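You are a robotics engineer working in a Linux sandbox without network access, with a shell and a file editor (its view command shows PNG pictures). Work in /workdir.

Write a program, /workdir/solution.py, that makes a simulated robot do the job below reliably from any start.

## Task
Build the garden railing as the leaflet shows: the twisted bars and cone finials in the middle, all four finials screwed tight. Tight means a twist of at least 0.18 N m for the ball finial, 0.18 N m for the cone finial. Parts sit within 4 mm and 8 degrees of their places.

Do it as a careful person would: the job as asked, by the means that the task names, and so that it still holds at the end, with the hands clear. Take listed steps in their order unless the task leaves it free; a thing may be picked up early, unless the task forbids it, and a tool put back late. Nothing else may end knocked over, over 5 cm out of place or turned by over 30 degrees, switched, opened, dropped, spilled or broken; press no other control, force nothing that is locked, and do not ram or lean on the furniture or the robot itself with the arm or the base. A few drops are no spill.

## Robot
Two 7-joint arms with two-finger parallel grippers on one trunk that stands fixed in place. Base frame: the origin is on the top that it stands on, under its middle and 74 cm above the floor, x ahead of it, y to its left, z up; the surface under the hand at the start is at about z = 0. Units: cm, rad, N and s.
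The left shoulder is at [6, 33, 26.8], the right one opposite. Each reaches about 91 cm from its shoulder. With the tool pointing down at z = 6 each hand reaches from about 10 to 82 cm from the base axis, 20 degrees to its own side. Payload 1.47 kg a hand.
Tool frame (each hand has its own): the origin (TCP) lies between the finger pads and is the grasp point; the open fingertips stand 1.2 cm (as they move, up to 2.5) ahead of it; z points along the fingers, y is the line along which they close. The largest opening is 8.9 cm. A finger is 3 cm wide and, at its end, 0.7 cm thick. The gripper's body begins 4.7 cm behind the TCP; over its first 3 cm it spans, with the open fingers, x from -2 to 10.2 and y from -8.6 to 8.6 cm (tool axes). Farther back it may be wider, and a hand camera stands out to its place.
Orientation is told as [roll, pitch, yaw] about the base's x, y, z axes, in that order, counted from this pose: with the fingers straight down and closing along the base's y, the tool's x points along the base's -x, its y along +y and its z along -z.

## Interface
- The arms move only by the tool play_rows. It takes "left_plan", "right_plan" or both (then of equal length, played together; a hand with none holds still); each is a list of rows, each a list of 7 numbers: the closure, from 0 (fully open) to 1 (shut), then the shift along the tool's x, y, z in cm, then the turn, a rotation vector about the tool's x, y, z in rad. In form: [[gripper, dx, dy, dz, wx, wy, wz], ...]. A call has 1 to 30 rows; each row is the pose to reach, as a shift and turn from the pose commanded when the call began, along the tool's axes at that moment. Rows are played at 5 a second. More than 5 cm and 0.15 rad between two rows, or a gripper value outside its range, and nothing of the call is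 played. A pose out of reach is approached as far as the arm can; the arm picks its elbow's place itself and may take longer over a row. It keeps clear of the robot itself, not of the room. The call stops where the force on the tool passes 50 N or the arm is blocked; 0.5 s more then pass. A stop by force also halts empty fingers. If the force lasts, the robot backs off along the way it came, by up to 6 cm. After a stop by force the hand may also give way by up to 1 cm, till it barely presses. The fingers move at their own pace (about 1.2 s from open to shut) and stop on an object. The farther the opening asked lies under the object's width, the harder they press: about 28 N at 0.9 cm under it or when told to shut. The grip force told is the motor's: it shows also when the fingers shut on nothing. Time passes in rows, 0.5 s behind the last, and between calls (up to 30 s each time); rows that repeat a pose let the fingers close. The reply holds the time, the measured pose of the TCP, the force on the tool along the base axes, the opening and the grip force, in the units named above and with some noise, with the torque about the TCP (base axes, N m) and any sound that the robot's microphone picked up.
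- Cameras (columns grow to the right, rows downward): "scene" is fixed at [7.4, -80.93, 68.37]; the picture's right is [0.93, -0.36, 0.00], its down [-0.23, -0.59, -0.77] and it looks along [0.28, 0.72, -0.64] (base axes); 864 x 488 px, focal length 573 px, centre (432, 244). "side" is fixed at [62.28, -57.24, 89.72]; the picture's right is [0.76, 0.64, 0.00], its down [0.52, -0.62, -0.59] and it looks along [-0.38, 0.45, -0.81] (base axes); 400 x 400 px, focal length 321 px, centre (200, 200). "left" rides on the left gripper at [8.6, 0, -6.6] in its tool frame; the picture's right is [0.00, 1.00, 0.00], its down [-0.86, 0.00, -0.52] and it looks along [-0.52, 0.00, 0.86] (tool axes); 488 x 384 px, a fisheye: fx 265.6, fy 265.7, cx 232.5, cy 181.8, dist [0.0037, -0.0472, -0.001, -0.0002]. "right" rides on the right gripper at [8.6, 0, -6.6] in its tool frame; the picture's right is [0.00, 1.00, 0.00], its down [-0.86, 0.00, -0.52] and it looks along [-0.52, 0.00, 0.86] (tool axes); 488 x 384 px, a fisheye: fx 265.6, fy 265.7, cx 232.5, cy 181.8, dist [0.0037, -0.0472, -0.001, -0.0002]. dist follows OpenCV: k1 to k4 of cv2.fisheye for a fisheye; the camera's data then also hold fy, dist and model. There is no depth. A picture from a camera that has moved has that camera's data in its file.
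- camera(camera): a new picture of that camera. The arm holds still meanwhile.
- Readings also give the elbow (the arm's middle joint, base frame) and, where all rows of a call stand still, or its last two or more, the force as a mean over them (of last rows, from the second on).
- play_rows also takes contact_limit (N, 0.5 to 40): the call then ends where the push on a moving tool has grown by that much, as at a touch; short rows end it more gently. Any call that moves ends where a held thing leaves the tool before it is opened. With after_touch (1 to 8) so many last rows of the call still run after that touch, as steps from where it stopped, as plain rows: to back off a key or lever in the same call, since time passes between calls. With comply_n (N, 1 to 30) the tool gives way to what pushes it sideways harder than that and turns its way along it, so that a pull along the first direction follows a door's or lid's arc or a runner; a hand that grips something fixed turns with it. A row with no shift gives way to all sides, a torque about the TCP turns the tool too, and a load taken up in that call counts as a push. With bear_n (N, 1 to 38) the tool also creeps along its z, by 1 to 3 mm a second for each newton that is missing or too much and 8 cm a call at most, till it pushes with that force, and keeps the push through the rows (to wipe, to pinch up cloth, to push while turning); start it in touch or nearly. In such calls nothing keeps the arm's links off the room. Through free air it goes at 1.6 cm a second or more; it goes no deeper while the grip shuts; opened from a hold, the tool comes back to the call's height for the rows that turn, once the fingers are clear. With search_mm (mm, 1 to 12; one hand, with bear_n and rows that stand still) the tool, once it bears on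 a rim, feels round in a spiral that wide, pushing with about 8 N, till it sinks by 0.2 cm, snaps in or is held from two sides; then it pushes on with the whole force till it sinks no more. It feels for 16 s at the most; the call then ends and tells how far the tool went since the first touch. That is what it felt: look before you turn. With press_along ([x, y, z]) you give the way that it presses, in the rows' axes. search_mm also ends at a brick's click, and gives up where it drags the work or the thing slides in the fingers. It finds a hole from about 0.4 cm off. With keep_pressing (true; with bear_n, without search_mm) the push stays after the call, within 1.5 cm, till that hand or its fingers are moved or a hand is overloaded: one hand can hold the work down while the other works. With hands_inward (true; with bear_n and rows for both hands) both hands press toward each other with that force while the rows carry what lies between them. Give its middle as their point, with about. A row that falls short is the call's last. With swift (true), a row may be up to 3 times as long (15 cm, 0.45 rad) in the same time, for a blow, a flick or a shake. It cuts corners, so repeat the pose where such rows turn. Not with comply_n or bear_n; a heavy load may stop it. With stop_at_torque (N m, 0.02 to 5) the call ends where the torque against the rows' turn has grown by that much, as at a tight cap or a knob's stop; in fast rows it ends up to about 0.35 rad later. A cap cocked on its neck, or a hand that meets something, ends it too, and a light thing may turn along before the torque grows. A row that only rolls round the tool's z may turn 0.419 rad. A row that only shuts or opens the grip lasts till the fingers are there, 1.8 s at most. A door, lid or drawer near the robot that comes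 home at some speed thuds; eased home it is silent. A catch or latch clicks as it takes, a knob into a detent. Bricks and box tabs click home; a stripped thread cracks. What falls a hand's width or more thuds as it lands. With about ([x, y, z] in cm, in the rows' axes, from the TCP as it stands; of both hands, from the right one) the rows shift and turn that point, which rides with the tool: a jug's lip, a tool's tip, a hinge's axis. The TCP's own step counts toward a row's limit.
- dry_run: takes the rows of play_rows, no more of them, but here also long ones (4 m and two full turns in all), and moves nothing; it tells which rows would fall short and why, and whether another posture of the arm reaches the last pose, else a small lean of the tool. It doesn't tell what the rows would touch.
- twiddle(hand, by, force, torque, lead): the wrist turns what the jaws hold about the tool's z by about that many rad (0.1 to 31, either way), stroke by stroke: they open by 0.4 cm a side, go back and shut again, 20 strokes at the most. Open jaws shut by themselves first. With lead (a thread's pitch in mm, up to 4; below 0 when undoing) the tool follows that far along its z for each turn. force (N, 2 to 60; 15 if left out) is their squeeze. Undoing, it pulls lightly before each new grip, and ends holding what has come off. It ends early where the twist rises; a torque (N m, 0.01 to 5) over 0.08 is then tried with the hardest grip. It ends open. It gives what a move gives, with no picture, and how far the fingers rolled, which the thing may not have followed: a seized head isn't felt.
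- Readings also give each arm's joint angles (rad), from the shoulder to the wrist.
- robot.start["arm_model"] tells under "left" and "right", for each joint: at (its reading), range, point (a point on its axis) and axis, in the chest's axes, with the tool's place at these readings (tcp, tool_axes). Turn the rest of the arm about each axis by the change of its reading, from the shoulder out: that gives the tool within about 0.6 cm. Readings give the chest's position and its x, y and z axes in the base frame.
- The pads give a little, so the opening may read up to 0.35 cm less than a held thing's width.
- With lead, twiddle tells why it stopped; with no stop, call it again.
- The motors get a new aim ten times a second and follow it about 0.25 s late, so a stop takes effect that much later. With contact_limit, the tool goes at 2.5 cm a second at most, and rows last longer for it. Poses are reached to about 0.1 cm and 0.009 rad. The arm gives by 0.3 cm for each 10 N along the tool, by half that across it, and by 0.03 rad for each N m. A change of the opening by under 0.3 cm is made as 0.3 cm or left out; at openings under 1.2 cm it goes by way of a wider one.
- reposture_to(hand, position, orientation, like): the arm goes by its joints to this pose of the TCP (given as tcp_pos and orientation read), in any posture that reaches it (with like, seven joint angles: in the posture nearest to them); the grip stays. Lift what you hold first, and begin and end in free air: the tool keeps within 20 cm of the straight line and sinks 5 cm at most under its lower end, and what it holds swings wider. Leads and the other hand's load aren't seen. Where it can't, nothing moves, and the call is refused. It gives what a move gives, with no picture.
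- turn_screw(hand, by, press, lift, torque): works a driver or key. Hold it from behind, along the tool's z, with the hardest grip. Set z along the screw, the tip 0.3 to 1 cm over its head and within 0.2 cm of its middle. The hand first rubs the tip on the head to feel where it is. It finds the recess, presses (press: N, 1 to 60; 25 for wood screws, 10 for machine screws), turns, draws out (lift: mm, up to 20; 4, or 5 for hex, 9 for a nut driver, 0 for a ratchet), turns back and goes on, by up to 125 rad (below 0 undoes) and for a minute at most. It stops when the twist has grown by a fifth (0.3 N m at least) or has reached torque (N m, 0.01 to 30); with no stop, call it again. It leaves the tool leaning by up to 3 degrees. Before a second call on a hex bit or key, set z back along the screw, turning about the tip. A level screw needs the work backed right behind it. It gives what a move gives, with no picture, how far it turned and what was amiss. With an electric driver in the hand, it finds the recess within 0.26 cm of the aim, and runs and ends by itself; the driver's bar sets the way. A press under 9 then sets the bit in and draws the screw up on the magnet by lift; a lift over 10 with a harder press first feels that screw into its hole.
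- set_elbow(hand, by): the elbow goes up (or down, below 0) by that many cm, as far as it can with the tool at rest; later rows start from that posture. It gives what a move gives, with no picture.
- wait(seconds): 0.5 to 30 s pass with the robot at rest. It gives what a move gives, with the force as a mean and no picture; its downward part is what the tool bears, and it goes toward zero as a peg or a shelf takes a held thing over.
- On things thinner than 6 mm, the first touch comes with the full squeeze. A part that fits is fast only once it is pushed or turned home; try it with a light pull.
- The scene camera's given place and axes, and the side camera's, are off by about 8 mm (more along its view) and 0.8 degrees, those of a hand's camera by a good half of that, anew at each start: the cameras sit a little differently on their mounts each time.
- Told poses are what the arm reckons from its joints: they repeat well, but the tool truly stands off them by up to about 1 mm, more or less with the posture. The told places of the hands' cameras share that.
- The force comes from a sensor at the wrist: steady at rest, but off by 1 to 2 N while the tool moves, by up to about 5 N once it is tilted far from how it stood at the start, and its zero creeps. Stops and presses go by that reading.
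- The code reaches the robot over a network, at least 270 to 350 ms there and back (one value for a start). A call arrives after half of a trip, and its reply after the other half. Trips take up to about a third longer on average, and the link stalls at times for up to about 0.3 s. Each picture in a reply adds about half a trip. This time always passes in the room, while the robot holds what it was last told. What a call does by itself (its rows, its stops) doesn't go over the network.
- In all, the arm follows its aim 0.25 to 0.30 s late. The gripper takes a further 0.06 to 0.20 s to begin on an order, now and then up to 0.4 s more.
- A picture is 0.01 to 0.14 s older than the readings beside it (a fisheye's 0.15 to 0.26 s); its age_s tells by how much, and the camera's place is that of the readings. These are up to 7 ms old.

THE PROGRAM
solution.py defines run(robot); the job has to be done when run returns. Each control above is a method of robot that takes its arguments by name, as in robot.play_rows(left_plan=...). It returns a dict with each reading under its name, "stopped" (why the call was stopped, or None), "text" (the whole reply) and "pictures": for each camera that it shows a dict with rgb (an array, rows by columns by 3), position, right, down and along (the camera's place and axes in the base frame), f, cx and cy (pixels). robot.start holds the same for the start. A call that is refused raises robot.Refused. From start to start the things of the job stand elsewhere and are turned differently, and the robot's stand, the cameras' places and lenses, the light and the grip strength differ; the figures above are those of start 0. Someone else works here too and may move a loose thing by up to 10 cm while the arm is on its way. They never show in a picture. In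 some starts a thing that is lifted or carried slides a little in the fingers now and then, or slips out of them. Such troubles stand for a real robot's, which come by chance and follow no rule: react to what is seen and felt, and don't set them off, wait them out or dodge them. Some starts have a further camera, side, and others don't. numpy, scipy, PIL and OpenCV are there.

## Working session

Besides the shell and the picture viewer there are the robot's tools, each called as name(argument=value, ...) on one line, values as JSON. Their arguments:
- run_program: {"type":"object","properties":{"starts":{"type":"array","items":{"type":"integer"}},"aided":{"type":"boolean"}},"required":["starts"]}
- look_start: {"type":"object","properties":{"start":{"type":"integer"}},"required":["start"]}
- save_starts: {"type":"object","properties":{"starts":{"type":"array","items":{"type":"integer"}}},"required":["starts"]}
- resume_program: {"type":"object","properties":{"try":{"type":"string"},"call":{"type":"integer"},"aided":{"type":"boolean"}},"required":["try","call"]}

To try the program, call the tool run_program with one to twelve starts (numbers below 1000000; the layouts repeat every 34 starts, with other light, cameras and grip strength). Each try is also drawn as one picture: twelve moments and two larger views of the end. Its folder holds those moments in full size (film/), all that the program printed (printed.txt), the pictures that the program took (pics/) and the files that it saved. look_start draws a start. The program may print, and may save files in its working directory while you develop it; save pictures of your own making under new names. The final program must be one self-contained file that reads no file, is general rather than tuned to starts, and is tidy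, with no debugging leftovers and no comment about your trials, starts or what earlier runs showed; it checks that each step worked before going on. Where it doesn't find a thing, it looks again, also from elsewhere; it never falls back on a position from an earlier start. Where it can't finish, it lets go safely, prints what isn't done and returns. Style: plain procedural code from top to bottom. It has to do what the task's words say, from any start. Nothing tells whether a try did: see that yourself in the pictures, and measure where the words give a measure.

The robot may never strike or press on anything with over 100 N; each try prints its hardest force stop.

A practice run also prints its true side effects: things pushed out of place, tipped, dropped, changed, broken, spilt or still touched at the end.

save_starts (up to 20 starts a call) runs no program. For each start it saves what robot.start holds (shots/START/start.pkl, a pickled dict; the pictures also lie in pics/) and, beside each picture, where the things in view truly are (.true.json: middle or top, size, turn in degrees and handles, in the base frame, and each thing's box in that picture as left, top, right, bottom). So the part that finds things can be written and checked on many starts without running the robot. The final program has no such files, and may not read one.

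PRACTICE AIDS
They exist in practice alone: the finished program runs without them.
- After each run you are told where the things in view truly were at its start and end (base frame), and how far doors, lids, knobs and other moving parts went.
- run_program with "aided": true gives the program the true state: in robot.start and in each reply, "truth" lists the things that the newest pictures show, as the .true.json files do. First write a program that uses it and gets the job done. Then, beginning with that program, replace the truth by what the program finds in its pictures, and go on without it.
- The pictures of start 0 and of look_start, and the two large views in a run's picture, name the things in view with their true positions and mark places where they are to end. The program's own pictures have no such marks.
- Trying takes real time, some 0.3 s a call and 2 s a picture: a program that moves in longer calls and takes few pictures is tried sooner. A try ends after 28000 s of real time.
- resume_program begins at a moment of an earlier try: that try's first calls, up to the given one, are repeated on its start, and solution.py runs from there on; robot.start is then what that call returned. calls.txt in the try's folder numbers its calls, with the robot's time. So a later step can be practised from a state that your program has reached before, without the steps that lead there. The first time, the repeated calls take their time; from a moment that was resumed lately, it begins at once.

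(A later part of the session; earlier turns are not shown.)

```bash
cd /workdir; ls -t tmp/*.py | head -40 | tr '\n' ' '; echo; cat tmp/drops.py | head -40; for f in tmp/f5.py tmp/f6.py tmp/s1.py; do [ -f $f ] && echo "== $f" && cat $f; done | cut -c1-260
```

```text
tmp/m2.py tmp/m1.py tmp/mock.py tmp/sw3.py tmp/sw2.py tmp/ed.py tmp/f4.py tmp/sw.py tmp/hb.py tmp/sync3.py tmp/lf4.py tmp/lf2.py tmp/sync2.py tmp/sync.py tmp/lf3.py tmp/lf.py tmp/sc.py tmp/dg.py tmp/f3.py tmp/drops.py tmp/ref.py tmp/tt.py tmp/plan_all.py tmp/f6.py tmp/f5.py tmp/env.py tmp/cases.py tmp/b2.py tmp/b5.py tmp/b4.py tmp/b3.py tmp/b1.py tmp/calls.py tmp/t17.py tmp/t16.py tmp/t15.py tmp/t14.py tmp/t13.py tmp/t12.py tmp/t11.py 
import pickle,glob,re,sys,numpy as np
np.set_printoptions(precision=1,suppress=True,linewidth=200)
for f in sorted(sum([glob.glob(f'runs/{p}/data.pkl') for p in sys.argv[1:]],[])):
    try: d=pickle.load(open(f,'rb'))
    except Exception as e: continue
    L=[l for l in d['log'] if 'left_finger_gap' in l and l['call']!='dry_run']; grips=0; out=[]
    for h in ('left','right'):
        held=None
        for i,l in enumerate(L):
            g,F=l[h+'_finger_gap'],l[h+'_finger_force']
            if held is None and g>.5 and F>8 and l['call']=='play_rows': held=(l['clock'],np.array(l[h+'_tcp_pos']),g); grips+=1
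            elif held is not None and (g<.3 or 'left the' in (l['stopped'] or '')):
                out.append(f"   {h} t={l['clock']:.0f} after {L[i-1]['clock']-held[0]:.0f}..{l['clock']-held[0]:.0f}s from {held[1]} at {np.array(l[h+'_tcp_pos'])} w={held[2]} {l['call']} {(l['stopped'] or '')[:50]}"); held=None
            elif held is not None and F<3: held=None
    print(f[5:17],'grips',grips); print('\n'.join(out)) if out else 0
== tmp/f5.py
exec(open('/workdir/tmp/env.py').read())
# python tmp/f5.py run kind : show the program's own views of a part with the run's own pose
d=load(sys.argv[1]); kind=sys.argv[2]
n=next(k for k,p in enumerate(d['pics']) if p['label'].startswith('take')); P=d['pics'][:n]
T=[t for t in truths({'start':d['start'],'pics':P}) if KIND[t['name']]==kind]
S['things']=[]; V=[unblocked(view_of(p)) for p in P]; ims=[]
for t in T:
    c=np.array(t['centre']); print(t['centre'],t['yaw'],t['tilt'])
    for v in nearest_views(V,c,4):
        px=project(v,c[None])[0]; r=int((130 if kind in RAILS else 22)*35/norm(v['eye'][:3,3]-c)); x,y=np.int32(px)
        im=cv2.copyMakeBorder(np.uint8(255*(v['rgb'][...,::-1]/255.)**.7),300,300,300,300,0)[y+300-r:y+300+r,x+300-r:x+300+r]
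        ims.append(cv2.resize(im,(600,600) if kind in RAILS else (200,200),interpolation=cv2.INTER_CUBIC)); print(round(norm(v['eye'][:3,3]-c)),end=' ')
save(ims,2 if kind in RAILS else 8)
== tmp/f6.py
exec(open('/workdir/tmp/env.py').read())
import glob
def true_pose(t):
    k=KIND[t['name']]; y=np.radians(t['yaw']); R=turn((0,0,y))@turn((np.radians(t['tilt']),0,0))
    return pose(np.array(t['centre'])-R[:,2]*HALF[k],R)
for run in sys.argv[1].split(','):
    d=load(run); S['dice']=np.random.default_rng(0)
    n=next(k for k,p in enumerate(d['pics']) if p['label'].startswith('take')); P=d['pics'][:n]
    T=truths({'start':d['start'],'pics':P})
    S['things']=of_kind('leaflet','foot'); V=[over_table(unblocked(view_of(p))) for p in P]
    for t in T:
        if KIND[t['name']]=='scrolled':
            fr=true_pose(t); near=views_for('scrolled',fr[:3,3],V,besides()); LOG.clear()
            sc,_,f2=judged('scrolled',fr,near); print(run,t['centre'],t['tilt'],'true score',round(sc,2),'overlap',round(overlap(near,'scrolled',f2),2),(f2-fr)[:3,3],round(lean(f2),2))
            F=identify_long(('scrolled',),(fr[:3,3]+(0,0,.5),fr[:3,0]),near); print('  ',*LOG[-1][3:])
            ims=[overlay(v,[(SHAPES['scrolled'],f2)],None,1.7,.7) for v in near]; save(ims,2)
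```

```bash
cd /workdir; ls; ls dev tmp | head -100; wc -l dev/*.py; cat dev/build.sh
```

```text
data
dev
dev_016
dev_017
dev_018
dev_019
pics
runs
shots
solution.py
start0
tmp
dev:
base0.py
base1.py
build.sh
e1.py
e10.py
e2.py
e3.py
e4.py
e5.py
e6.py
e7.py
e8.py
e9.py
exp_common.py
hooks.py
p1_shapes.py
p2_motion.py
p3_vision.py
p4_find.py
p5_steps.py
parts.txt
vis0.py

tmp:
a.png
b.png
b1.py
b2.py
b3.py
b4.py
b5.py
c1.py
calls.py
cases.py
crop.py
dg.py
diag.py
drops.py
ed.py
env.py
ev.sh
f1.py
f2.py
f3.py
f4.py
f5.py
f6.py
from.sh
hb.py
ikemu.py
k.sh
kin.py
lf.py
lf2.py
lf3.py
lf4.py
lg.sh
lint.py
log.sh
m1.py
m2.py
m_foot.py
m_parts.py
mk_truth.py
mock.py
mont.py
o1.txt
o2.txt
p1.txt
p2.txt
pics.py
plan_all.py
plan_test.py
reach.py
ref.py
rep.npy
rep.pkl
rep.py
sc.py
show.py
sw.py
sw2.py
sw3.py
sync.py
sync2.py
sync3.py
t1.py
t10.py
t11.py
t12.py
t13.py
t14.py
t15.py
t16.py
t17.py
t2.py
t3.py
t4.py
t5.py
    26 dev/base0.py
    45 dev/base1.py
    43 dev/e1.py
    30 dev/e10.py
    49 dev/e2.py
    41 dev/e3.py
    19 dev/e4.py
    49 dev/e5.py
    40 dev/e6.py
    40 dev/e7.py
    50 dev/e8.py
    44 dev/e9.py
    36 dev/exp_common.py
    41 dev/hooks.py
   228 dev/p1_shapes.py
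   412 dev/p2_motion.py
   205 dev/p3_vision.py
   718 dev/p4_find.py
   904 dev/p5_steps.py
   106 dev/vis0.py
  3126 total
#!/bin/bash
cd /workdir/dev; cat p1_shapes.py p2_motion.py p3_vision.py hooks.py p4_find.py p5_steps.py "$@" > ../solution.py
```

```bash
cd /workdir; cat dev/p4_find.py
```

```text
# ---------------------------------------------------------------- the things on the table

def foot():
    return S["foot"]["pose"]


def of_kind(*kinds):
    return [thing for thing in S["things"] if thing["kind"] in kinds]


def built():
    return [thing for thing in S["things"] if "seat" in thing]


def loose(*kinds):
    return [thing for thing in of_kind(*kinds) if "seat" not in thing]


def besides(*things):
    """All things that have a place, but for these."""
    return [thing for thing in S["things"] if thing["pose"] is not None and not any(thing is left_out for left_out in things)]


def forget(*things):
    S["things"] = besides(*things)


def missing(kind):
    return COUNTS[kind] - len(of_kind(kind))


def lying(frame):
    return lean(frame) > 0.9


def middle_of(kind, frame):
    return apply(frame, (0, 0, MIDDLES[kind]))


def drawn(things):
    return [(SHAPES[thing["kind"]], thing["pose"]) for thing in things if thing["kind"] not in ("block", "rest")]


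def railing_shape():
    return joined([(SHAPES["foot"], np.eye(4))] + [(SHAPES[thing["kind"]], thing["seat"]) for thing in built()])


def move_foot(frame):
    S["foot"]["pose"] = frame
    for thing in built():
        thing["pose"] = frame @ thing["seat"]


# ---------------------------------------------------------------- finding things in the pictures

CELL, CORNER = 0.5, np.array([-15.0, -90.0])
CELLS = CORNER + CELL * np.stack(np.indices((230, 330)), -1)
TINTS = ("iron", "copper", "brass", "wood", "paper", "light")
TINT_OF = {"knuckle": "copper", **dict.fromkeys(FINIALS, "brass"), **dict.fromkeys(BARS + RAILS, "iron")}
LEVELS = np.arange(0.6, 16)  # heights at which long parts are looked for
REST_TOP = 1.2
PERCHES = (2.3, 3.9, 5.5, 17.0, 20.8)  # heights of a round part that rests on another thing
TEMPLATES = {  # (tint, height, patch, weight) in the thing's own frame
    "foot": [("iron", 2.6, rectangle(15.5, 1.2), 0.5),
             *[("iron", 1.3, rectangle(1.1, 1.4, x, y), 0.125) for x in (-14, 14) for y in (-3.9, 3.9)],
             *[("iron", 1.3, rectangle(10.5, 0.7, 0, y), -0.4) for y in (-4, 4)],
             *[("iron", 1.3, rectangle(0.6, 4, x), -0.1) for x in (-17.8, 17.8)]],
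    "block": [*[("light", 4, rectangle(10, 0.7, 0, y), 0.7) for y in (-2.7, 2.7)],
              *[("light", 4, rectangle(0.5, 3.2, x), 0.3) for x in (-9.6, 9.6)],
              *[("light", 4, rectangle(10, 0.5, 0, y), -0.7) for y in (-4.7, 4.7)],
              *[("light", 4, rectangle(0.5, 3.2, x), -0.3) for x in (-11.5, 11.5)],
              ("wood", 4, rectangle(12, 5), 0.5), *[("iron", 9, rectangle(0.5, 0.5, x), 0.15) for x in BLOCK_X]],
    "leaflet": [("paper", 1.3, rectangle(20, 0.4, 0, -8.1), 0.4), ("wood", 0, rectangle(20, 0.6, 0, -10.9), 0.3),
                *[("paper", z, rectangle(0.5, 1.2, x, 0.7 * z - 9.5), 0.1) for z in (4, 9, 20) for x in (-20.2, 20.2)],
                *[("paper", z, rectangle(0.5, 1.2, x, 0.7 * z - 9.5), -0.1) for z in (4, 9, 20) for x in (-22.2, 22.2)]],
}
POSTURES = {"knuckle": (0, 1.22, 1.57), "ball": (0, 1.52), "cone": (0, 1.5, 1.76)}  # how far a round part leans at rest


def tints(view):
    """How much (0 to 255) each pixel looks like each material, judged against the wood of the table."""
    if "tints" not in view:
        logs = np.log(view["image"] + 6)
        tone = np.stack([logs[..., 1], logs[..., 0] - logs[..., 1], logs[..., 1] - logs[..., 2]], -1)
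        seen = tone[::4, ::4][view["free"][::4, ::4] > 0]
        warmth = seen[:, 1] / 2 + seen[:, 2]
        wood = np.percentile(warmth, 80)
        for _ in range(3):
            near = abs(warmth - wood) < 0.12
            wood = np.median(warmth[near])
        light, red, yellow = np.moveaxis(tone - np.median(seen[near], 0), -1, 0)
        grey, dark = np.clip(-(red / 2 + yellow + 0.08) / 0.17, 0, 1), np.clip(-(light + 0.45) / 0.4, 0, 1)
        copper, brass = np.clip((red - yellow / 4 - 0.07) / 0.12, 0, 1), np.clip((yellow - 1.3 * red - 0.12) / 0.15, 0, 1)
        paper, coloured = grey * np.clip((light + 0.15) / 0.3, 0, 1), np.maximum(copper, brass)
        iron = np.maximum(grey * np.clip((0.35 - light) / 0.3, 0, 1), dark) * (1 - coloured)
        shares = (iron, copper, brass, (1 - grey) * (1 - coloured), paper, np.clip(light / 1.2 + 0.5, 0, 1))
        view["tints"] = {tint: np.uint8(255 * share) for tint, share in zip(TINTS, shares)}
    return view["tints"]


def unblocked(view):
    """The view without the robot's own body and, once it is known, the leaflet."""
    balls = [(0, 0, 4, 5), (-3, 0, 10, 6), *[(-6, 0, z, 5) for z in range(16, 70, 7)]]
    for hand in HANDS:
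        points, axes, tools = chain(hand, view["joints"][hand][None])
        centres, radii = link_spheres(points, axes)
        balls += [(*shoulder(hand)[:2], z, 5.8) for z in range(3, 34, 4)] + list(np.column_stack([centres[0], radii]))
        if hand != view["hand"]:
            balls += [(*apply(tools[0], (2, 0, z)), 8.5) for z in (-2, -10, -20)]
    balls = np.array(balls)
    out = balls[:, :3] - view["eye"][:3, 3]
    limits = np.sqrt(np.maximum((out ** 2).sum(1) - balls[:, 3] ** 2, 0))
    sight = rays(view, np.stack(np.indices(view["free"].shape)[::-1], -1)[2::4, 2::4])
    hidden = cv2.resize(np.uint8((sight @ out.T > limits).any(-1)), view["free"].shape[::-1], interpolation=cv2.INTER_NEAREST)
    tints(view)
    return without(dict(view, free=view["free"] & (1 - hidden)), drawn(of_kind("leaflet")))


def over_table(view):
    """The view without what lies beyond the table's edges."""
    sight = rays(view, np.stack(np.indices(view["free"].shape)[::-1], -1)[2::4, 2::4])
    spots = view["eye"][:3, 3] + sight * view["eye"][2, 3] / np.maximum(-sight[..., 2:], 0.01)
    inside = cv2.resize(np.uint8(on_table(spots, 1)), view["free"].shape[::-1], interpolation=cv2.INTER_NEAREST)
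    return dict(view, free=view["free"] & inside)


def charter(views):
    """Returns chart(tint, height): the tint on a level plane, as the mean of the views, in cells."""
    charts = {}

    def chart(tint, height):
        if (tint, height) not in charts:
            points = np.float32(np.dstack([CELLS, np.full(CELLS.shape[:2], height)]))
            shown = "wood" if tint == "seen" else tint
            seen = total = 0
            for view in views:
                eye = np.float32(view["eye"])
                pixels, out = project(dict(view, eye=eye), points), points - eye[:3, 3]
                weight = sample(view["free"], pixels) * (1600 / np.einsum("...k,...k", out, out))
                seen, total = seen + weight, total + weight * sample(view["tints"][shown], pixels)
            total = 1.2 * (total / 255 - seen / 2) if tint == "light" else total / 255
            charts["seen", height], charts[shown, height] = seen, total / (seen + 0.1)
        return charts[tint, height]

    return chart


def patch_mask(polygon, frame, size, corner):
    corners = (apply(frame, level(polygon, 0))[:, 1::-1] - corner[::-1]) / CELL
    fine = cv2.fillPoly(np.zeros(np.array(size) * 3, np.float32), [np.int32(np.round((corners * 3 + 1) * 16))], 1, cv2.LINE_8, 4)
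    return cv2.resize(fine, size[::-1], interpolation=cv2.INTER_AREA)


def match(chart, template, turns=np.pi, count=60):
    """The level pose on the table at which a template fits the charts best, and its score."""
    reach = int(max(np.hypot(*np.array(patch).T).max() for _, _, patch, _ in template) / CELL) + 2
    best = (None, -np.inf)
    for yaw in np.arange(count) * turns / count:
        kernels = {}
        for tint, height, patch, weight in template:
            mask = patch_mask(patch, flat_pose(0, 0, 0, yaw), (2 * reach + 1,) * 2, np.full(2, -reach * CELL))
            kernels[tint, height] = kernels.get((tint, height), 0) + mask * weight / mask.sum()
        score = sum(cv2.filter2D(chart(*key), -1, kernel, borderType=cv2.BORDER_CONSTANT) for key, kernel in kernels.items())
        cell = np.unravel_index(np.argmax(np.where(on_table(CELLS), score, -9)), score.shape)
        if score[cell] > best[1]:
            best = (flat_pose(*CELLS[cell], 0, yaw), float(score[cell]))
    return best


def on_table(points, margin=0):
    far, right, left = S["edges"]
    return (points[..., 0] > -10) & (points[..., 0] < far - margin) & (points[..., 1] > right + margin) & (points[..., 1] < left - margin)


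def table_edges(chart):
    """Where the table ends ahead of the robot, to its right and to its left."""
    seen = np.minimum(chart("seen", 0), 0.3)
    wood, edges = chart("wood", 0) * seen, []
    for axis, band, start, step in ((0, slice(90, 270), 120, 1), (1, slice(40, 160), 110, -1), (1, slice(40, 160), 250, 1)):
        share = np.moveaxis(wood, axis, 0)[:, band].sum(1) / (np.moveaxis(seen, axis, 0)[:, band].sum(1) + 1e-6)
        bare = np.flatnonzero(share[start::step] < 0.4)
        edges.append(CORNER[axis] + CELL * (start + step * (bare[0] if len(bare) else len(share[start::step]))))
    return edges


def nearest_views(views, point, count):
    """The views that show the point best."""
    def badness(view):
        around = point + np.array([(0, 0, 0), (2, 0, 0), (-2, 0, 0), (0, 2, 0), (0, -2, 0)])
        hidden = 1 - sample(view["free"], project(view, around)[None]).mean()
        return norm(view["eye"][:3, 3] - point) * (1 + 4 * hidden)
    return sorted(views, key=badness)[:count]


def views_for(kind, point, views, known):
    """The views that show a part at the point best, without the known things that may hide it or be taken for it."""
    clear = []
    for view in nearest_views(views, point, 6):
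        sight = np.linspace(point, view["eye"][:3, 3], 50)[3:]
        masked = [thing for thing in known if kind not in PROFILES or TINT_OF.get(thing["kind"]) == TINT_OF[kind]
                  or box_distance(boxes_of(thing), sight).min() < 1.2]
        clear.append(without(view, drawn(masked)))
    return nearest_views(clear, point, 4)


def overlap(views, kind, frame):
    """How well a part's silhouettes agree with the pixels of its colour there (intersection over union)."""
    both = either = 1e-6
    for view in views:
        mask = silhouette(view, apply(frame, SHAPES[kind]["points"]), SHAPES[kind])
        x, y, width, height = cv2.boundingRect(mask)
        rim = int(0.8 * view["f"] / norm(view["eye"][:3, 3] - middle_of(kind, frame))) + 1
        window = np.s_[max(y - rim, 0):y + height + rim, max(x - rim, 0):x + width + rim]
        mask, tint = mask[window], tints(view)[TINT_OF[kind]][window] / 255
        free = view["free"][window] * cv2.dilate(mask, np.ones((2 * rim + 1,) * 2, np.uint8))
        both, either = both + (np.minimum(mask, tint) * free).sum(), either + (np.maximum(mask, tint) * free).sum()
    return both / either


def lowest(kind, frame):
    return apply(frame, SHAPES[kind]["points"])[:, 2].min()


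def grounded(kind, frame):
    return raised(frame, -lowest(kind, frame))


def roll_of(frame):
    return np.arctan2(frame[2, 1], frame[2, 2])


def on_face(frame):
    """Whether a rail in this pose lies level on one of its faces, or all but."""
    return abs(frame[2, 0]) < 0.025 and abs(wrap(roll_of(frame), np.pi / 2)) < 0.3


def refit(kind, frame, views, reaches=(8, 5, 3, 2, 2), anyhow=False):
    """Fits a resting thing anew, as it rests or else anyhow. Returns its pose and the quality."""
    model, about = SHAPES[kind], flat_pose(*middle_of(kind, frame), heading(frame[:3, 0]))
    if kind in RAILS and on_face(frame) and not anyhow:
        roll = roll_of(frame) - wrap(roll_of(frame), np.pi / 2)
        frame = about @ pose(axes=turn((roll, 0, 0))) @ pose((0, 0, -MIDDLES[kind]))
        spread = (0.7, 0.7, 0.2, 0, 0, 0.1)
    elif kind in RAILS:
        spread = (0.7, 0.7, 0.7, 0.3, 0.05, 0.1) if anyhow else (0.7, 0.7, 0.2, 0.1, 0.02, 0.1)
    elif kind in BARS and lean(frame) < 0.3:
        spread = (0.7, 0.7, 0.7 * anyhow, 0.03, 0.03, 0.3 if anyhow else 0.01)
        about = pose(apply(frame, (0, 0, 2)))
        model = dict(model, points=np.maximum(model["points"], (-1, -1, BLOCK_TOP - BLOCK_FLOOR)))
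    else:
        about = flat_pose(*middle_of(kind, frame), heading(frame[:3, 2]))
        spread = (0.7, 0.7, 0.5 * anyhow, 0, 0.15 * anyhow, 0.2 * (kind not in PROFILES or lean(frame) > 0.1))
    return fit_pose(views, model, frame, spread, reaches, about)


def bores_shown(views, frame):
    """How dark a knuckle's bore shows in each view that should see it."""
    darkness = []
    for view, (height, side) in product(views, ((KNUCKLE_HIGH, 1), (0, -1))):
        points = apply(frame, level([(0, 0), *circle(0.68, 8)], height))
        sight = view["eye"][:3, 3] - points[0]
        if side * frame[:3, 2] @ sight > 0.3 * norm(sight):
            red = sample(view["image"], project(view, points)[None])[0, :, 0] + 5
            darkness.append(np.clip(1 - red[0] / np.median(red[1:]), -0.2, 0.5))
    return darkness


def likeness(views, kind, frame):
    return overlap(views, kind, frame) + (0.4 * sum(bores_shown(views, frame)) / len(views) if kind == "knuckle" else 0)


def judged(kind, frame, views, reaches=(5, 3, 2, 2), anyhow=False):
    """Fits a part anew. Returns (score, kind, pose); a part that does not rest flat on the table scores a little less."""
    frame, quality = refit(kind, frame, views, reaches, anyhow)
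    if kind in RAILS and anyhow and on_face(frame):
        return judged(kind, frame, views, reaches[-3:])
    if kind in BARS and anyhow and abs(frame[2, 2]) < 0.04 and middle_of(kind, frame)[2] < 1.35:
        frame = flat_pose(*frame[:2, 3], 0, heading(frame[:3, 2])) @ pose(axes=turn((0, np.pi / 2, 0)))
        return judged(kind, grounded(kind, frame), views, reaches)
    share, sunk = 0.7 if kind in PROFILES else 0.4, max(-lowest(kind, frame), 0)
    doubt = anyhow * (0.09 if kind == "straight" else 0.03) + 0.15 * max(sunk - 0.15, 0)
    return share * likeness(views, kind, frame) + (1 - share) * quality - doubt, kind, raised(frame, sunk)


def best_of(entries, kind=None):
    return max((entry for entry in entries if kind in (None, entry[1])), key=lambda entry: entry[0])


def perched(points):
    """Whether a round part with its middle at these points could rest on or against another thing."""
    return box_distance(fixtures(loose(*PROFILES)), points) < 1.9


def identify_round(kinds, spot, views):
    """How each of the round parts might lie or stand at the spot. Returns (score, kind, pose) entries."""
    found, anyhow = [], bool(perched(spot[None])[0])
    for kind in kinds:
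        for tilt in POSTURES[kind] + (0.6, 2.3)[:anyhow * (1 + (kind in FINIALS))]:
            frames = [flat_pose(*spot, yaw) @ pose(axes=turn((0, tilt, 0))) @ pose((0, 0, -MIDDLES[kind]))
                      for yaw in spins(16 if tilt else 1)]
            frames = [raised(grounded(kind, frame), max(spot[2] - 1.45, 0)) for frame in frames]
            frames.sort(key=lambda frame: -likeness(views, kind, frame))
            for frame in frames[:1] + [frame for frame in frames if frame[:2, 2] @ frames[0][:2, 2] < -0.15][:1]:
< truncated lines 306-415 >
...iews_left), tint) if tint != "iron" else ():
        if all(norm(spot - middle_of(find["kind"], find["pose"])) > 2.5 for find in finds):
            finds.append(as_find(identify_round(kinds, spot, views_for(kinds[0], spot, views, besides() + sure(finds)))))
            yield finds[-1]
    while tint == "iron" and (line := clearest_line(charter(views_left), *((26, 2.8) if kinds[0] in RAILS else (13, 2)))):
        finds.append(as_find(identify_long(kinds, line, views_for(kinds[0], line[0], views, besides() + sure(finds)))))
        views_left = [without(view, drawn(finds[-1:])) for view in views_left]
        yield finds[-1]


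def doubted(kind, frame):
    """How often a part at this place has not shown as expected from close by."""
    return sum(norm(middle_of(kind, frame) - spot) < 1.0 for spot in S["doubts"])


def as_find(fits):
    score, kind, frame = best_of(fits)
    return {"score": score - 0.08 * doubted(kind, frame), "kind": kind, "pose": frame, "fits": fits}


def sure(finds, least=0.5):
    return [find for find in finds if find["score"] > least]


def find_parts(kinds, views, earlier):
    """Adds what the views show of the missing parts of these like kinds, and returns these things."""
    slots, finds = [kind for kind in kinds for _ in range(missing(kind))], []
    earlier = [thing for thing in earlier if thing["kind"] in kinds]
    for find in candidates([kind for kind in kinds if missing(kind)], views, earlier) if slots else ():
        finds.append(find)
        if len(sure(finds, 0.7)) == len(slots) or len(finds) == len(slots) + 2:
            break
    finds = sorted(sure(finds), key=lambda find: -find["score"])[:len(slots)]
    allotments = [[best_of(find["fits"], kind) for find, kind in zip(finds, order)] for order in permutations(slots, len(finds))]
    things = []
    for score, kind, frame in max(allotments, key=lambda entries: sum(entry[0] for entry in entries)):
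        debug("found", kind, round(score, 2), middle_of(kind, frame), round(lean(frame), 2))
        if kind in ("knuckle", "straight") and frame[2, 2] < 0:
            frame = frame @ pose((0, 0, 2 * MIDDLES[kind]), DOWNWARD)
        things.append({"kind": kind, "pose": frame})
    S["things"] += things
    return things


def find_block(views):
    """Finds the block where it was, or else anywhere."""
    block = S["block"]
    views = [without(view, drawn([S["foot"], *built()])) for view in views]
    frame, quality = refit("block", block["pose"], nearest_views(views, block["pose"][:3, 3], 5))
    if quality < 0.55 or not of_kind("block"):
        frame, score = match(charter(views), TEMPLATES["block"])
        frame, quality = refit("block", facing_as(frame, block["pose"]), nearest_views(views, frame[:3, 3], 5))
        quality *= score > 0.6
    debug("block", round(quality, 2))
    if quality > 0.35:
        block["pose"] = frame
        S["things"] = [*besides(block), block]


def facing_as(frame, before):
    """The pose of a long thing whose ends are alike, with its x pointing the way it did before."""
    return frame @ flat_pose(0, 0, 0, np.pi * (frame[:3, 0] @ before[:3, 0] < 0))


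def fit_in_block(kind, x, views):
    near = nearest_views(views, S["block"]["pose"][:3, 3], 4)
    return refit(kind, S["block"]["pose"] @ pose((x, 0, BLOCK_FLOOR)), near, (8, 6, 4, 3, 2, 2))


def find_standing_bars(views):
    views = [without(view, drawn(built())) for view in views]
    for x, kind in zip(BLOCK_X, S["block"]["bars"]) if of_kind("block") else ():
        frame, quality = fit_in_block(kind, x, views)
        shows = quality > 0.45 + 0.08 * doubted(kind, frame) and overlap(nearest_views(views, frame[:3, 3], 4), kind, frame) > 0.13
        debug("bar", kind, x, round(quality, 2), round(overlap(nearest_views(views, frame[:3, 3], 4), kind, frame), 2))
        if shows and missing(kind) and all(apart(frame, bar["pose"])[0] > 2 for bar in loose(*BARS)):
            S["things"].append({"kind": kind, "pose": frame, "stowed": True})


def calibrate(views):
    """Fits the foot, how differently the two arms reckon its place, and the mounts of both hand cameras to the views."""
    clear, start = [without(view, drawn(besides(S["foot"]))) for view in views], foot()

    def arrange(x):
        changes = dict(zip(HANDS, x[6:].reshape(2, 6)))
        frames = {hand: shifted(nudged(start, (x[0], x[1], 0, 0, 0, x[2])), side * x[3:6]) for hand, side in zip(HANDS, (1, -1))}
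        return [(dict(view, eye=nudged(view["told"], S["mount"][view["hand"]] + changes[view["hand"]])), frames[view["hand"]])
                for view in clear]

    x, quality = fit(arrange, SHAPES["foot"], [1, 1, 0.1] + [0.02] * 3 + ([0.4] * 3 + [0.01] * 3) * 2, (10, 7, 5, 3, 2, 2))
    debug("calibrate", len(views), x, round(quality, 2))
    if quality < 0.6:
        raise Astray("the foot rail is not in the same place in all pictures")
    move_foot(nudged(start, (x[0], x[1], 0, 0, 0, x[2])))
    for hand, change in zip(HANDS, x[6:].reshape(2, 6)):
        S["mount"][hand] = S["mount"][hand] + change
    for view in views:
        remount(view)


def fit_railing(views, start, reaches=(8, 5, 3, 2, 2)):
    """Fits the foot with all that is built on it, and keeps the result if it is good. Returns whether it is."""
    views = [without(view, drawn(besides(S["foot"], *built()))) for view in views]
    frame, quality = fit_pose(views, railing_shape(), start, (0.5, 0.5, 0, 0, 0, 0.03), reaches)
    debug("railing", (inverse(foot()) @ frame)[:2, 3], round(quality, 2))
    if quality > 0.4:
        move_foot(frame)
    return quality > 0.4


def find_railing(views):
    """Finds the railing near its last place, or else anywhere in the views. Returns whether it is found."""
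    if not fit_railing(views, foot()):
        frame, _ = match(charter([unblocked(view) for view in views]), TEMPLATES["foot"])
        return fit_railing(views, facing_as(frame, foot()))
    return True


# ---------------------------------------------------------------- looking round

OVERVIEW = [(26, 6, 0.0), (50, 18, 0.6), (34, 22, 1.57), (46, 10, 3.14)]  # x, y and yaw of the left hand
UNSEEN = (pose((70, 0, 0)), (49, 200, 27), 0)  # where things may stand as long as none is known


def fence(far, right, left):
    """Walls ahead of the robot and at its sides."""
    return [(pose((far + 50, 0, 50)), (50, 300, 100), 0), (pose((0, max(left, 47) + 50, 50)), (300, 50, 100), 0),
            (pose((0, min(right, -47) - 50, 50)), (300, 50, 100), 0)]


def view_from(hand, tools):
    """A list with the picture from the best of these (tool pose, cost) pairs, or an empty one."""
    employ(hand)
    ranked = choose(hand, [{"path": [tool], "cost": cost} for tool, cost in tools], gap_now(hand), stances=STANCES[:3])
    return [look(hand)] if go(ranked, least=0.8, tries=4) else []


def view_at(point, distances, yaws, pitches):
    """A list with one picture of the point, by either hand; earlier distances, yaws and pitches are preferred."""
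    tools = [(facing(point, distance, yaw, pitch), 0.5 * (a + c) + 0.25 * b)
             for a, distance in enumerate(distances) for b, yaw in enumerate(yaws) for c, pitch in enumerate(pitches)]
    for hand in (S["busy"], other(S["busy"])):
        ranked = choose(hand, [{"path": [tool], "cost": cost} for tool, cost in tools], OPEN, alone=True, stances=STANCES[:1])
        views = any(option["room"] > 1 for option in ranked) and view_from(hand, tools)
        if views:
            return views
    return []


def overview():
    """Pictures of the whole table, taken from above all that may stand on it."""
    views, room = [], S["room"]
    S["room"] = [UNSEEN, *room]
    label("over")
    for hand in (S["busy"], other(S["busy"])):
        side = 1 if hand == "left" else -1
        for x, y, yaw in OVERVIEW:
            views += view_from(hand, [(tool_pose((x, side * y, 42), side * (yaw + more), 0.1), abs(more)) for more in (0, 0.3, -0.3)])
    S["room"] = room
    if len(views) < 3:
        raise Stuck("the hands cannot get to where the table is seen")
    return views


def foot_views():
    """Close pictures of the foot from many sides, by both hands."""
    views, middle = [], foot()[:3, 3] + 2 * UP
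    label("cal")
    for hand in (S["busy"], other(S["busy"])):
        side, bearing = (1 if hand == "left" else -1), heading(middle - shoulder(hand))
        for yaw, pitch, roll, right in ((0.9, 0.5, 0, 0.35), (0.9, -0.1, 0, -0.3), (2.3, 0.3, 0.35, 0), (3.7, 0.55, 0, -0.3),
                                        (3.7, 0, 0, 0.3), (5.2, 0.3, -0.35, 0)):
            views += view_from(hand, [(facing(middle, distance, bearing + side * (yaw + more), pitch, roll, right), abs(more) + distance / 10)
                                      for more in (0, 0.3, -0.3) for distance in (26, 30, 35, 41)])
    return views


def find_block_and_bars(views):
    views = [unblocked(view) for view in views]
    find_block(views)
    find_standing_bars(views)


def find_missing(views, earlier=()):
    """Finds the missing parts that the views show, first where they were found earlier, and returns them."""
    views = [over_table(unblocked(view)) for view in views]
    return [thing for kinds in (RAILS, BARS, ("knuckle",), FINIALS) for thing in find_parts(kinds, views, earlier)]


def study(thing, views):
    """Close pictures of a thing from two opposite sides, as far as the views do not hold them."""
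    kind, middle, more = thing["kind"], middle_of(thing["kind"], thing["pose"]), []
    across = heading(thing["pose"][:3, 0 if kind in RAILS else 2] + 0.01 * (middle - shoulder(S["busy"]))) + np.pi / 2
    boxes = fixtures([thing])

    def open_to(eye):
        return box_distance(boxes, np.linspace(middle, eye, 40)[4:]).min() > 0.6

    eyes = [view["eye"][:3, 3] for view in views if norm(view["eye"][:3, 3] - middle) < 36
            and sample(view["free"], project(view, middle[None, None]))]
    label("study " + kind)
    for side in (across, across + np.pi):
        if not any(open_to(eye) and (middle - eye)[:2] @ (np.cos(side), np.sin(side)) > 5 for eye in eyes):
            yaws = sorted(side + np.array([0, 0.5, -0.5, 1, -1]), key=lambda yaw: not open_to((facing(middle, 24, yaw) @ LENS)[:3, 3]))
            more += view_at(middle, (23, 28, 34), yaws, (0, 0.3))
    return more


def take_stock(views, finds=()):
    """Makes sure of these finds from close by, and does so with the missing parts. Returns the views, with the new ones."""
    finds = finds or find_missing(views)
    for _ in range(3):
        count, places = len(views), [middle_of(thing["kind"], thing["pose"]) for thing in finds]
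        for thing in finds:
            views = views + study(thing, views)
        if len(views) == count:
            break
        forget(*finds)
        finds = [thing for thing in find_missing(views, finds)
                 if all(norm(middle_of(thing["kind"], thing["pose"]) - place) > 3 for place in places)]
    return views


def tell_bars_apart(views):
    """Looks at the block from both sides to learn which two of its holes hold the twisted bars."""
    label("block")
    frame = S["block"]["pose"]
    for side in (1, -1):
        yaws = heading(side * frame[:3, 1]) + np.array([0, 0.4, -0.4, 0.8, -0.8])
        views = views + view_at(frame[:3, 3] + 9 * UP, (27, 32, 38), yaws, (-0.2, 0.1))
    twist = [fit_in_block("twisted", x, views)[1] - fit_in_block("plain", x, views)[1] for x in BLOCK_X]
    debug("twist", np.array(twist))
    S["block"]["bars"] = ["twisted" if amount >= sorted(twist)[2] else "plain" for amount in twist]
    return views


def complete_stock(views, needed, finds=()):
    """Takes stock; as long as a needed kind is short, looks more closely at one part of the table after another."""
    views = take_stock(views, finds)
    far, right, left = S["edges"]
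    spots = [np.array([x, y, 0]) for x in np.arange(6, far, 22) for y in np.linspace(right + 10, left - 10, 5)]
    while spots and any(map(missing, needed)):
        seen = charter([unblocked(view) for view in views])("seen", 1.3)
        spots.sort(key=lambda spot: np.median(seen[np.linalg.norm(CELLS - spot[:2], axis=2) < 12]))
        label("more")
        debug("short of", [kind for kind in COUNTS if missing(kind)])
        for spot in spots[:5]:
            views = views + view_at(spot, (38, 46, 54), spins(8), (0.3, -0.1))
        del spots[:5]
        views = take_stock(views)
    debug("stock", " ".join(f"{thing['kind'][:3]}{thing['pose'][:3, 3].round(1)}{'L' * lying(thing['pose'])}" for thing in besides(*built())))


def first_survey():
    """Finds the room, the foot and the loose things, and how the hand cameras sit on their mounts."""
    links = np.vstack([link_spheres(*chain(hand, joints_now(hand)[None])[:2])[0][0] for hand in HANDS])
    S.update(things=[], edges=(100, -90, 75), block={"kind": "block", "pose": np.eye(4), "bars": BARS * 2})
    S["room"] = [UNSEEN, *fence(max(68, links[:, 0].max() + 16), links[:, 1].min() - 14, links[:, 1].max() + 14)]
    for hand in ("right", "left", "right"):
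        park(hand)
    S["room"] = fence(68, 0, 0)
    views = overview()
    frame, score = match(charter([unblocked(view) for view in views]), TEMPLATES["leaflet"], 2 * np.pi, 120)
    if score > 0.6:
        S["things"].append({"kind": "leaflet", "pose": frame})
    chart = charter([unblocked(view) for view in views])
    S["edges"] = table_edges(chart)
    S["foot"] = {"kind": "foot", "pose": match(chart, TEMPLATES["foot"])[0]}
    S["things"].append(S["foot"])
    calibrate(views)
    for leaflet in of_kind("leaflet"):
        leaflet["pose"] = refit("leaflet", leaflet["pose"], views)[0]
    find_block_and_bars(views)
    if not of_kind("block"):
        raise Astray("the bars are not found")
    finds = find_missing(views)
    S["room"] = fence(*S["edges"])
    views += foot_views()
    calibrate(views)
    find_block(views)
    views = tell_bars_apart(views)
    forget(*loose(*BARS))
    find_standing_bars(views)
    complete_stock(views, COUNTS, [thing for thing in finds if thing["kind"] not in BARS])
    S["things"] += [{"kind": "rest", "pose": flat_pose(*rail["pose"][:2, 3], 0, heading(rail["pose"][:3, 0]))}
                    for rail in of_kind("straight") if rail["pose"][2, 3] > REST_TOP / 2]


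def in_place(thing, views):
    """Whether the views leave no doubt that a part is where it was."""
    kind, frame = thing["kind"], thing["pose"]
    share = overlap(views_for(kind, middle_of(kind, frame), [unblocked(view) for view in views], besides(thing)), kind, frame)
    debug("in place", kind, round(share, 2))
    return share > 0.35


def survey(kind):
    """Looks the table over again after something has moved."""
    views = overview()
    if not find_railing(views):
        raise Astray("the railing is not found")
    forget(*[thing for thing in loose(*COUNTS) if not in_place(thing, views)])
    find_block_and_bars(views)
    complete_stock(views, [kind])
```

```bash
cd /workdir; sed -n 300,420p dev/p4_find.py
```

```text
        for tilt in POSTURES[kind] + (0.6, 2.3)[:anyhow * (1 + (kind in FINIALS))]:
            frames = [flat_pose(*spot, yaw) @ pose(axes=turn((0, tilt, 0))) @ pose((0, 0, -MIDDLES[kind]))
                      for yaw in spins(16 if tilt else 1)]
            frames = [raised(grounded(kind, frame), max(spot[2] - 1.45, 0)) for frame in frames]
            frames.sort(key=lambda frame: -likeness(views, kind, frame))
            for frame in frames[:1] + [frame for frame in frames if frame[:2, 2] @ frames[0][:2, 2] < -0.15][:1]:
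                if spot[2] < 2 and tilt in POSTURES[kind]:
                    found.append(judged(kind, frame, views))
                if anyhow:
                    found.append(judged(kind, frame, views, anyhow=True))
    debug("identify", spot, [(kind[0] + str(round(lean(frame), 1)), round(float(score), 2)) for score, kind, frame in sorted(found, key=lambda e: -e[0])[:4]])
    return found


def long_fits(kinds, middle, along, views):
    """Fits of the bars or rails in all ways in which they might lie or stand along a line."""
    along = along * np.copysign(1, along[2])
    flat, reaches = flat_pose(*middle, heading(along)), (6, 4, 3, 2)
    sloped = flat @ pose(axes=turn((0, -np.arcsin(along[2]), 0)))
    if kinds[0] in RAILS:
        poses = [(kind, pose(axes=turn((roll, 0, 0))) @ pose((0, 0, -0.4)), abs(roll) != 0.7)
                 for kind in kinds for roll in (0, 0.7, -0.7, 1.57, -1.57, 3.14)[:4 if kind == "straight" else 6]]
    else:
        poses = [(kinds[-1], pose(axes=turn((0, end * np.pi / 2, 0))) @ flat_pose(0, 0, -reach, spin), True)
                 for end in (1, -1)[:1 + (along[2] < 0.8)] for reach in (6, 8) for spin in (0, 0.8)[:1 + (along[2] > 0.8)]]
    found = [judged(kind, sloped @ own, views, reaches, True) for kind, own, _ in poses]
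    if along[2] < 0.15 and middle[2] < 3.5:
        found += [judged(kind, raised(grounded(kind, flat @ own), height), views, reaches)
                  for kind, own, stable in poses if stable for height in (0, REST_TOP)[:1 + (own[2, 2] > 0.9)]]
    return found


def line_of(kind, frame):
    """The middle and the direction of a rail, or of a bar's dark body."""
    return (middle_of(kind, frame), frame[:3, 0]) if kind in RAILS else (apply(frame, UP * BAR_BODY / 2), frame[:3, 2])


def identify_long(kinds, line, views, found=()):
    """How each of the bars or rails might lie or stand near the line. Returns entries as above, with those given."""
    found, rails = list(found), kinds[0] in RAILS
    for _ in range(1 if found else 2):
        found += long_fits(kinds, *line, views)
        for kind in kinds:
            frame = best_of(found, kind if rails else None)[2]
            along = line_of(kind, frame)[1]
            settled = on_face(frame) if rails else abs(along[2]) < 0.02
            shift = max(np.arange(-5, 5.1, 0.5), key=lambda shift: overlap(views, kind, shifted(frame, along * shift)))
            found += [judged(kind, shifted(frame, along * by), views, anyhow=not settled) for by in {0, shift}]
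        line = line_of(*best_of(found)[1:])
    debug("identify", *line, [(kind[:2] + str(round(lean(frame), 1)), round(float(score), 2)) for score, kind, frame in sorted(found, key=lambda e: -e[0])[:6]])
    return found


def blobs(chart, tint):
    """Places in space where the charts show a round part of this tint, the clearest first."""
    found = []
    for height in (1.3, *PERCHES):
        allowed = on_table(CELLS, 1) & (height < 2 or perched(np.dstack([CELLS, np.full(CELLS.shape[:2], height)])))
        values = cv2.GaussianBlur(chart(tint, height) * np.minimum(chart("seen", height) + 0.3, 1), (0, 0), 1.2) * allowed
        while values.max() > 0.2 and len(found) < 60:
            spot, strength = CELLS[np.unravel_index(values.argmax(), values.shape)], values.max()
            for _ in range(3):
                weight = np.maximum(values - 0.4 * strength, 0) * (np.linalg.norm(CELLS - spot, axis=2) < 2.6)
                spot = (CELLS * weight[..., None]).sum((0, 1)) / weight.sum()
            found.append((strength - 0.04 * (height > 2), np.r_[spot, height]))
            values[np.linalg.norm(CELLS - spot, axis=2) < 3.0] = 0
    return [spot for _, spot in sorted(found, key=lambda entry: -entry[0])]


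def clearest_line(chart, length, flank):
    """The (middle, direction) of the line in space that shows iron best, with none beside it; None if there is none."""
    seen = np.stack([chart("seen", height) for height in LEVELS], -1)
    volume = (np.stack([chart("iron", height) for height in LEVELS], -1) * seen + 0.2) / (seen + 0.7)
    corner, cell = np.r_[CORNER, LEVELS[0]], np.array([CELL, CELL, 1])
    seeds = corner + cell * np.argwhere((volume > 0.5) & (volume - cv2.blur(volume, (11, 11)) > 0.2))
    if len(seeds) < 5:
        return None
    ends = seeds[S["dice"].integers(len(seeds), size=(200000, 2))]
    ends = ends[abs(np.linalg.norm(ends[:, 0] - ends[:, 1], axis=1) - 0.6 * length) < 0.4 * length][:4000]
    best = None
    for blur in (2, 2, 1, 1, 0.5, 0.5, 0.3, 0.2) if len(ends) else ():
        middles, ways = ends.mean(1), ends[:, 1] - ends[:, 0]
        ways /= np.linalg.norm(ways, axis=1)[:, None]
        points = middles[:, None] + ways[:, None] * np.linspace(-length / 2, length / 2, 16)[:, None]
        across = np.cross(ways, (0.01, 0, 1))
        across *= flank / np.linalg.norm(across, axis=1)[:, None]
        on, *beside = [map_coordinates(volume, ((points + side * across[:, None] - corner) / cell).T, order=1, mode="nearest").mean(0)
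                       for side in (0, 1, -1)]
        scores = on - np.maximum(*beside) - np.maximum(0.4 - points[..., 2].min(1), 0)
        order = np.argsort(-scores)[:40]
        best = (middles[order[0]], ways[order[0]]) if scores[order[0]] > 0.25 else None
        ends = np.repeat(points[order][:, [0, -1]], 50, 0)
        ends[1:] += S["dice"].normal(size=ends[1:].shape) * blur * S["dice"].random((len(ends) - 1, 1, 1))
    return best


def identify_again(kinds, thing, views, known):
    """How each of these like parts might lie or stand where one of them was found before."""
    kind, frame = thing["kind"], thing["pose"]
    views = views_for(kind, middle_of(kind, frame), views, known)
    if kind in PROFILES:
        return identify_round(kinds, np.r_[middle_of(kind, frame)[:2], lowest(kind, frame) + 1.3], views)
    found = [judged(each, frame, views, (8, 5, 3, 2, 2), anyhow) for each in kinds for anyhow in (False, True)]
    return identify_long(kinds, line_of(*best_of(found)[1:]), views, found)


def candidates(kinds, views, earlier):
    """Yields fits for one place after another: where parts were found earlier, then where the charts suggest one."""
    tint, finds = TINT_OF[kinds[0]], []
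    for k, thing in enumerate(earlier):
        fits = identify_again(kinds, thing, views, besides() + sure(finds) + earlier[k + 1:])
        finds.append(as_find(fits))
        yield finds[-1]
    like = [thing for thing in besides() + sure(finds) if TINT_OF.get(thing["kind"], "iron") == tint]
    views_left = [without(view, drawn(like)) for view in views]
    for spot in blobs(charter(views_left), tint) if tint != "iron" else ():
        if all(norm(spot - middle_of(find["kind"], find["pose"])) > 2.5 for find in finds):
            finds.append(as_find(identify_round(kinds, spot, views_for(kinds[0], spot, views, besides() + sure(finds)))))
            yield finds[-1]
    while tint == "iron" and (line := clearest_line(charter(views_left), *((26, 2.8) if kinds[0] in RAILS else (13, 2)))):
        finds.append(as_find(identify_long(kinds, line, views_for(kinds[0], line[0], views, besides() + sure(finds)))))
```

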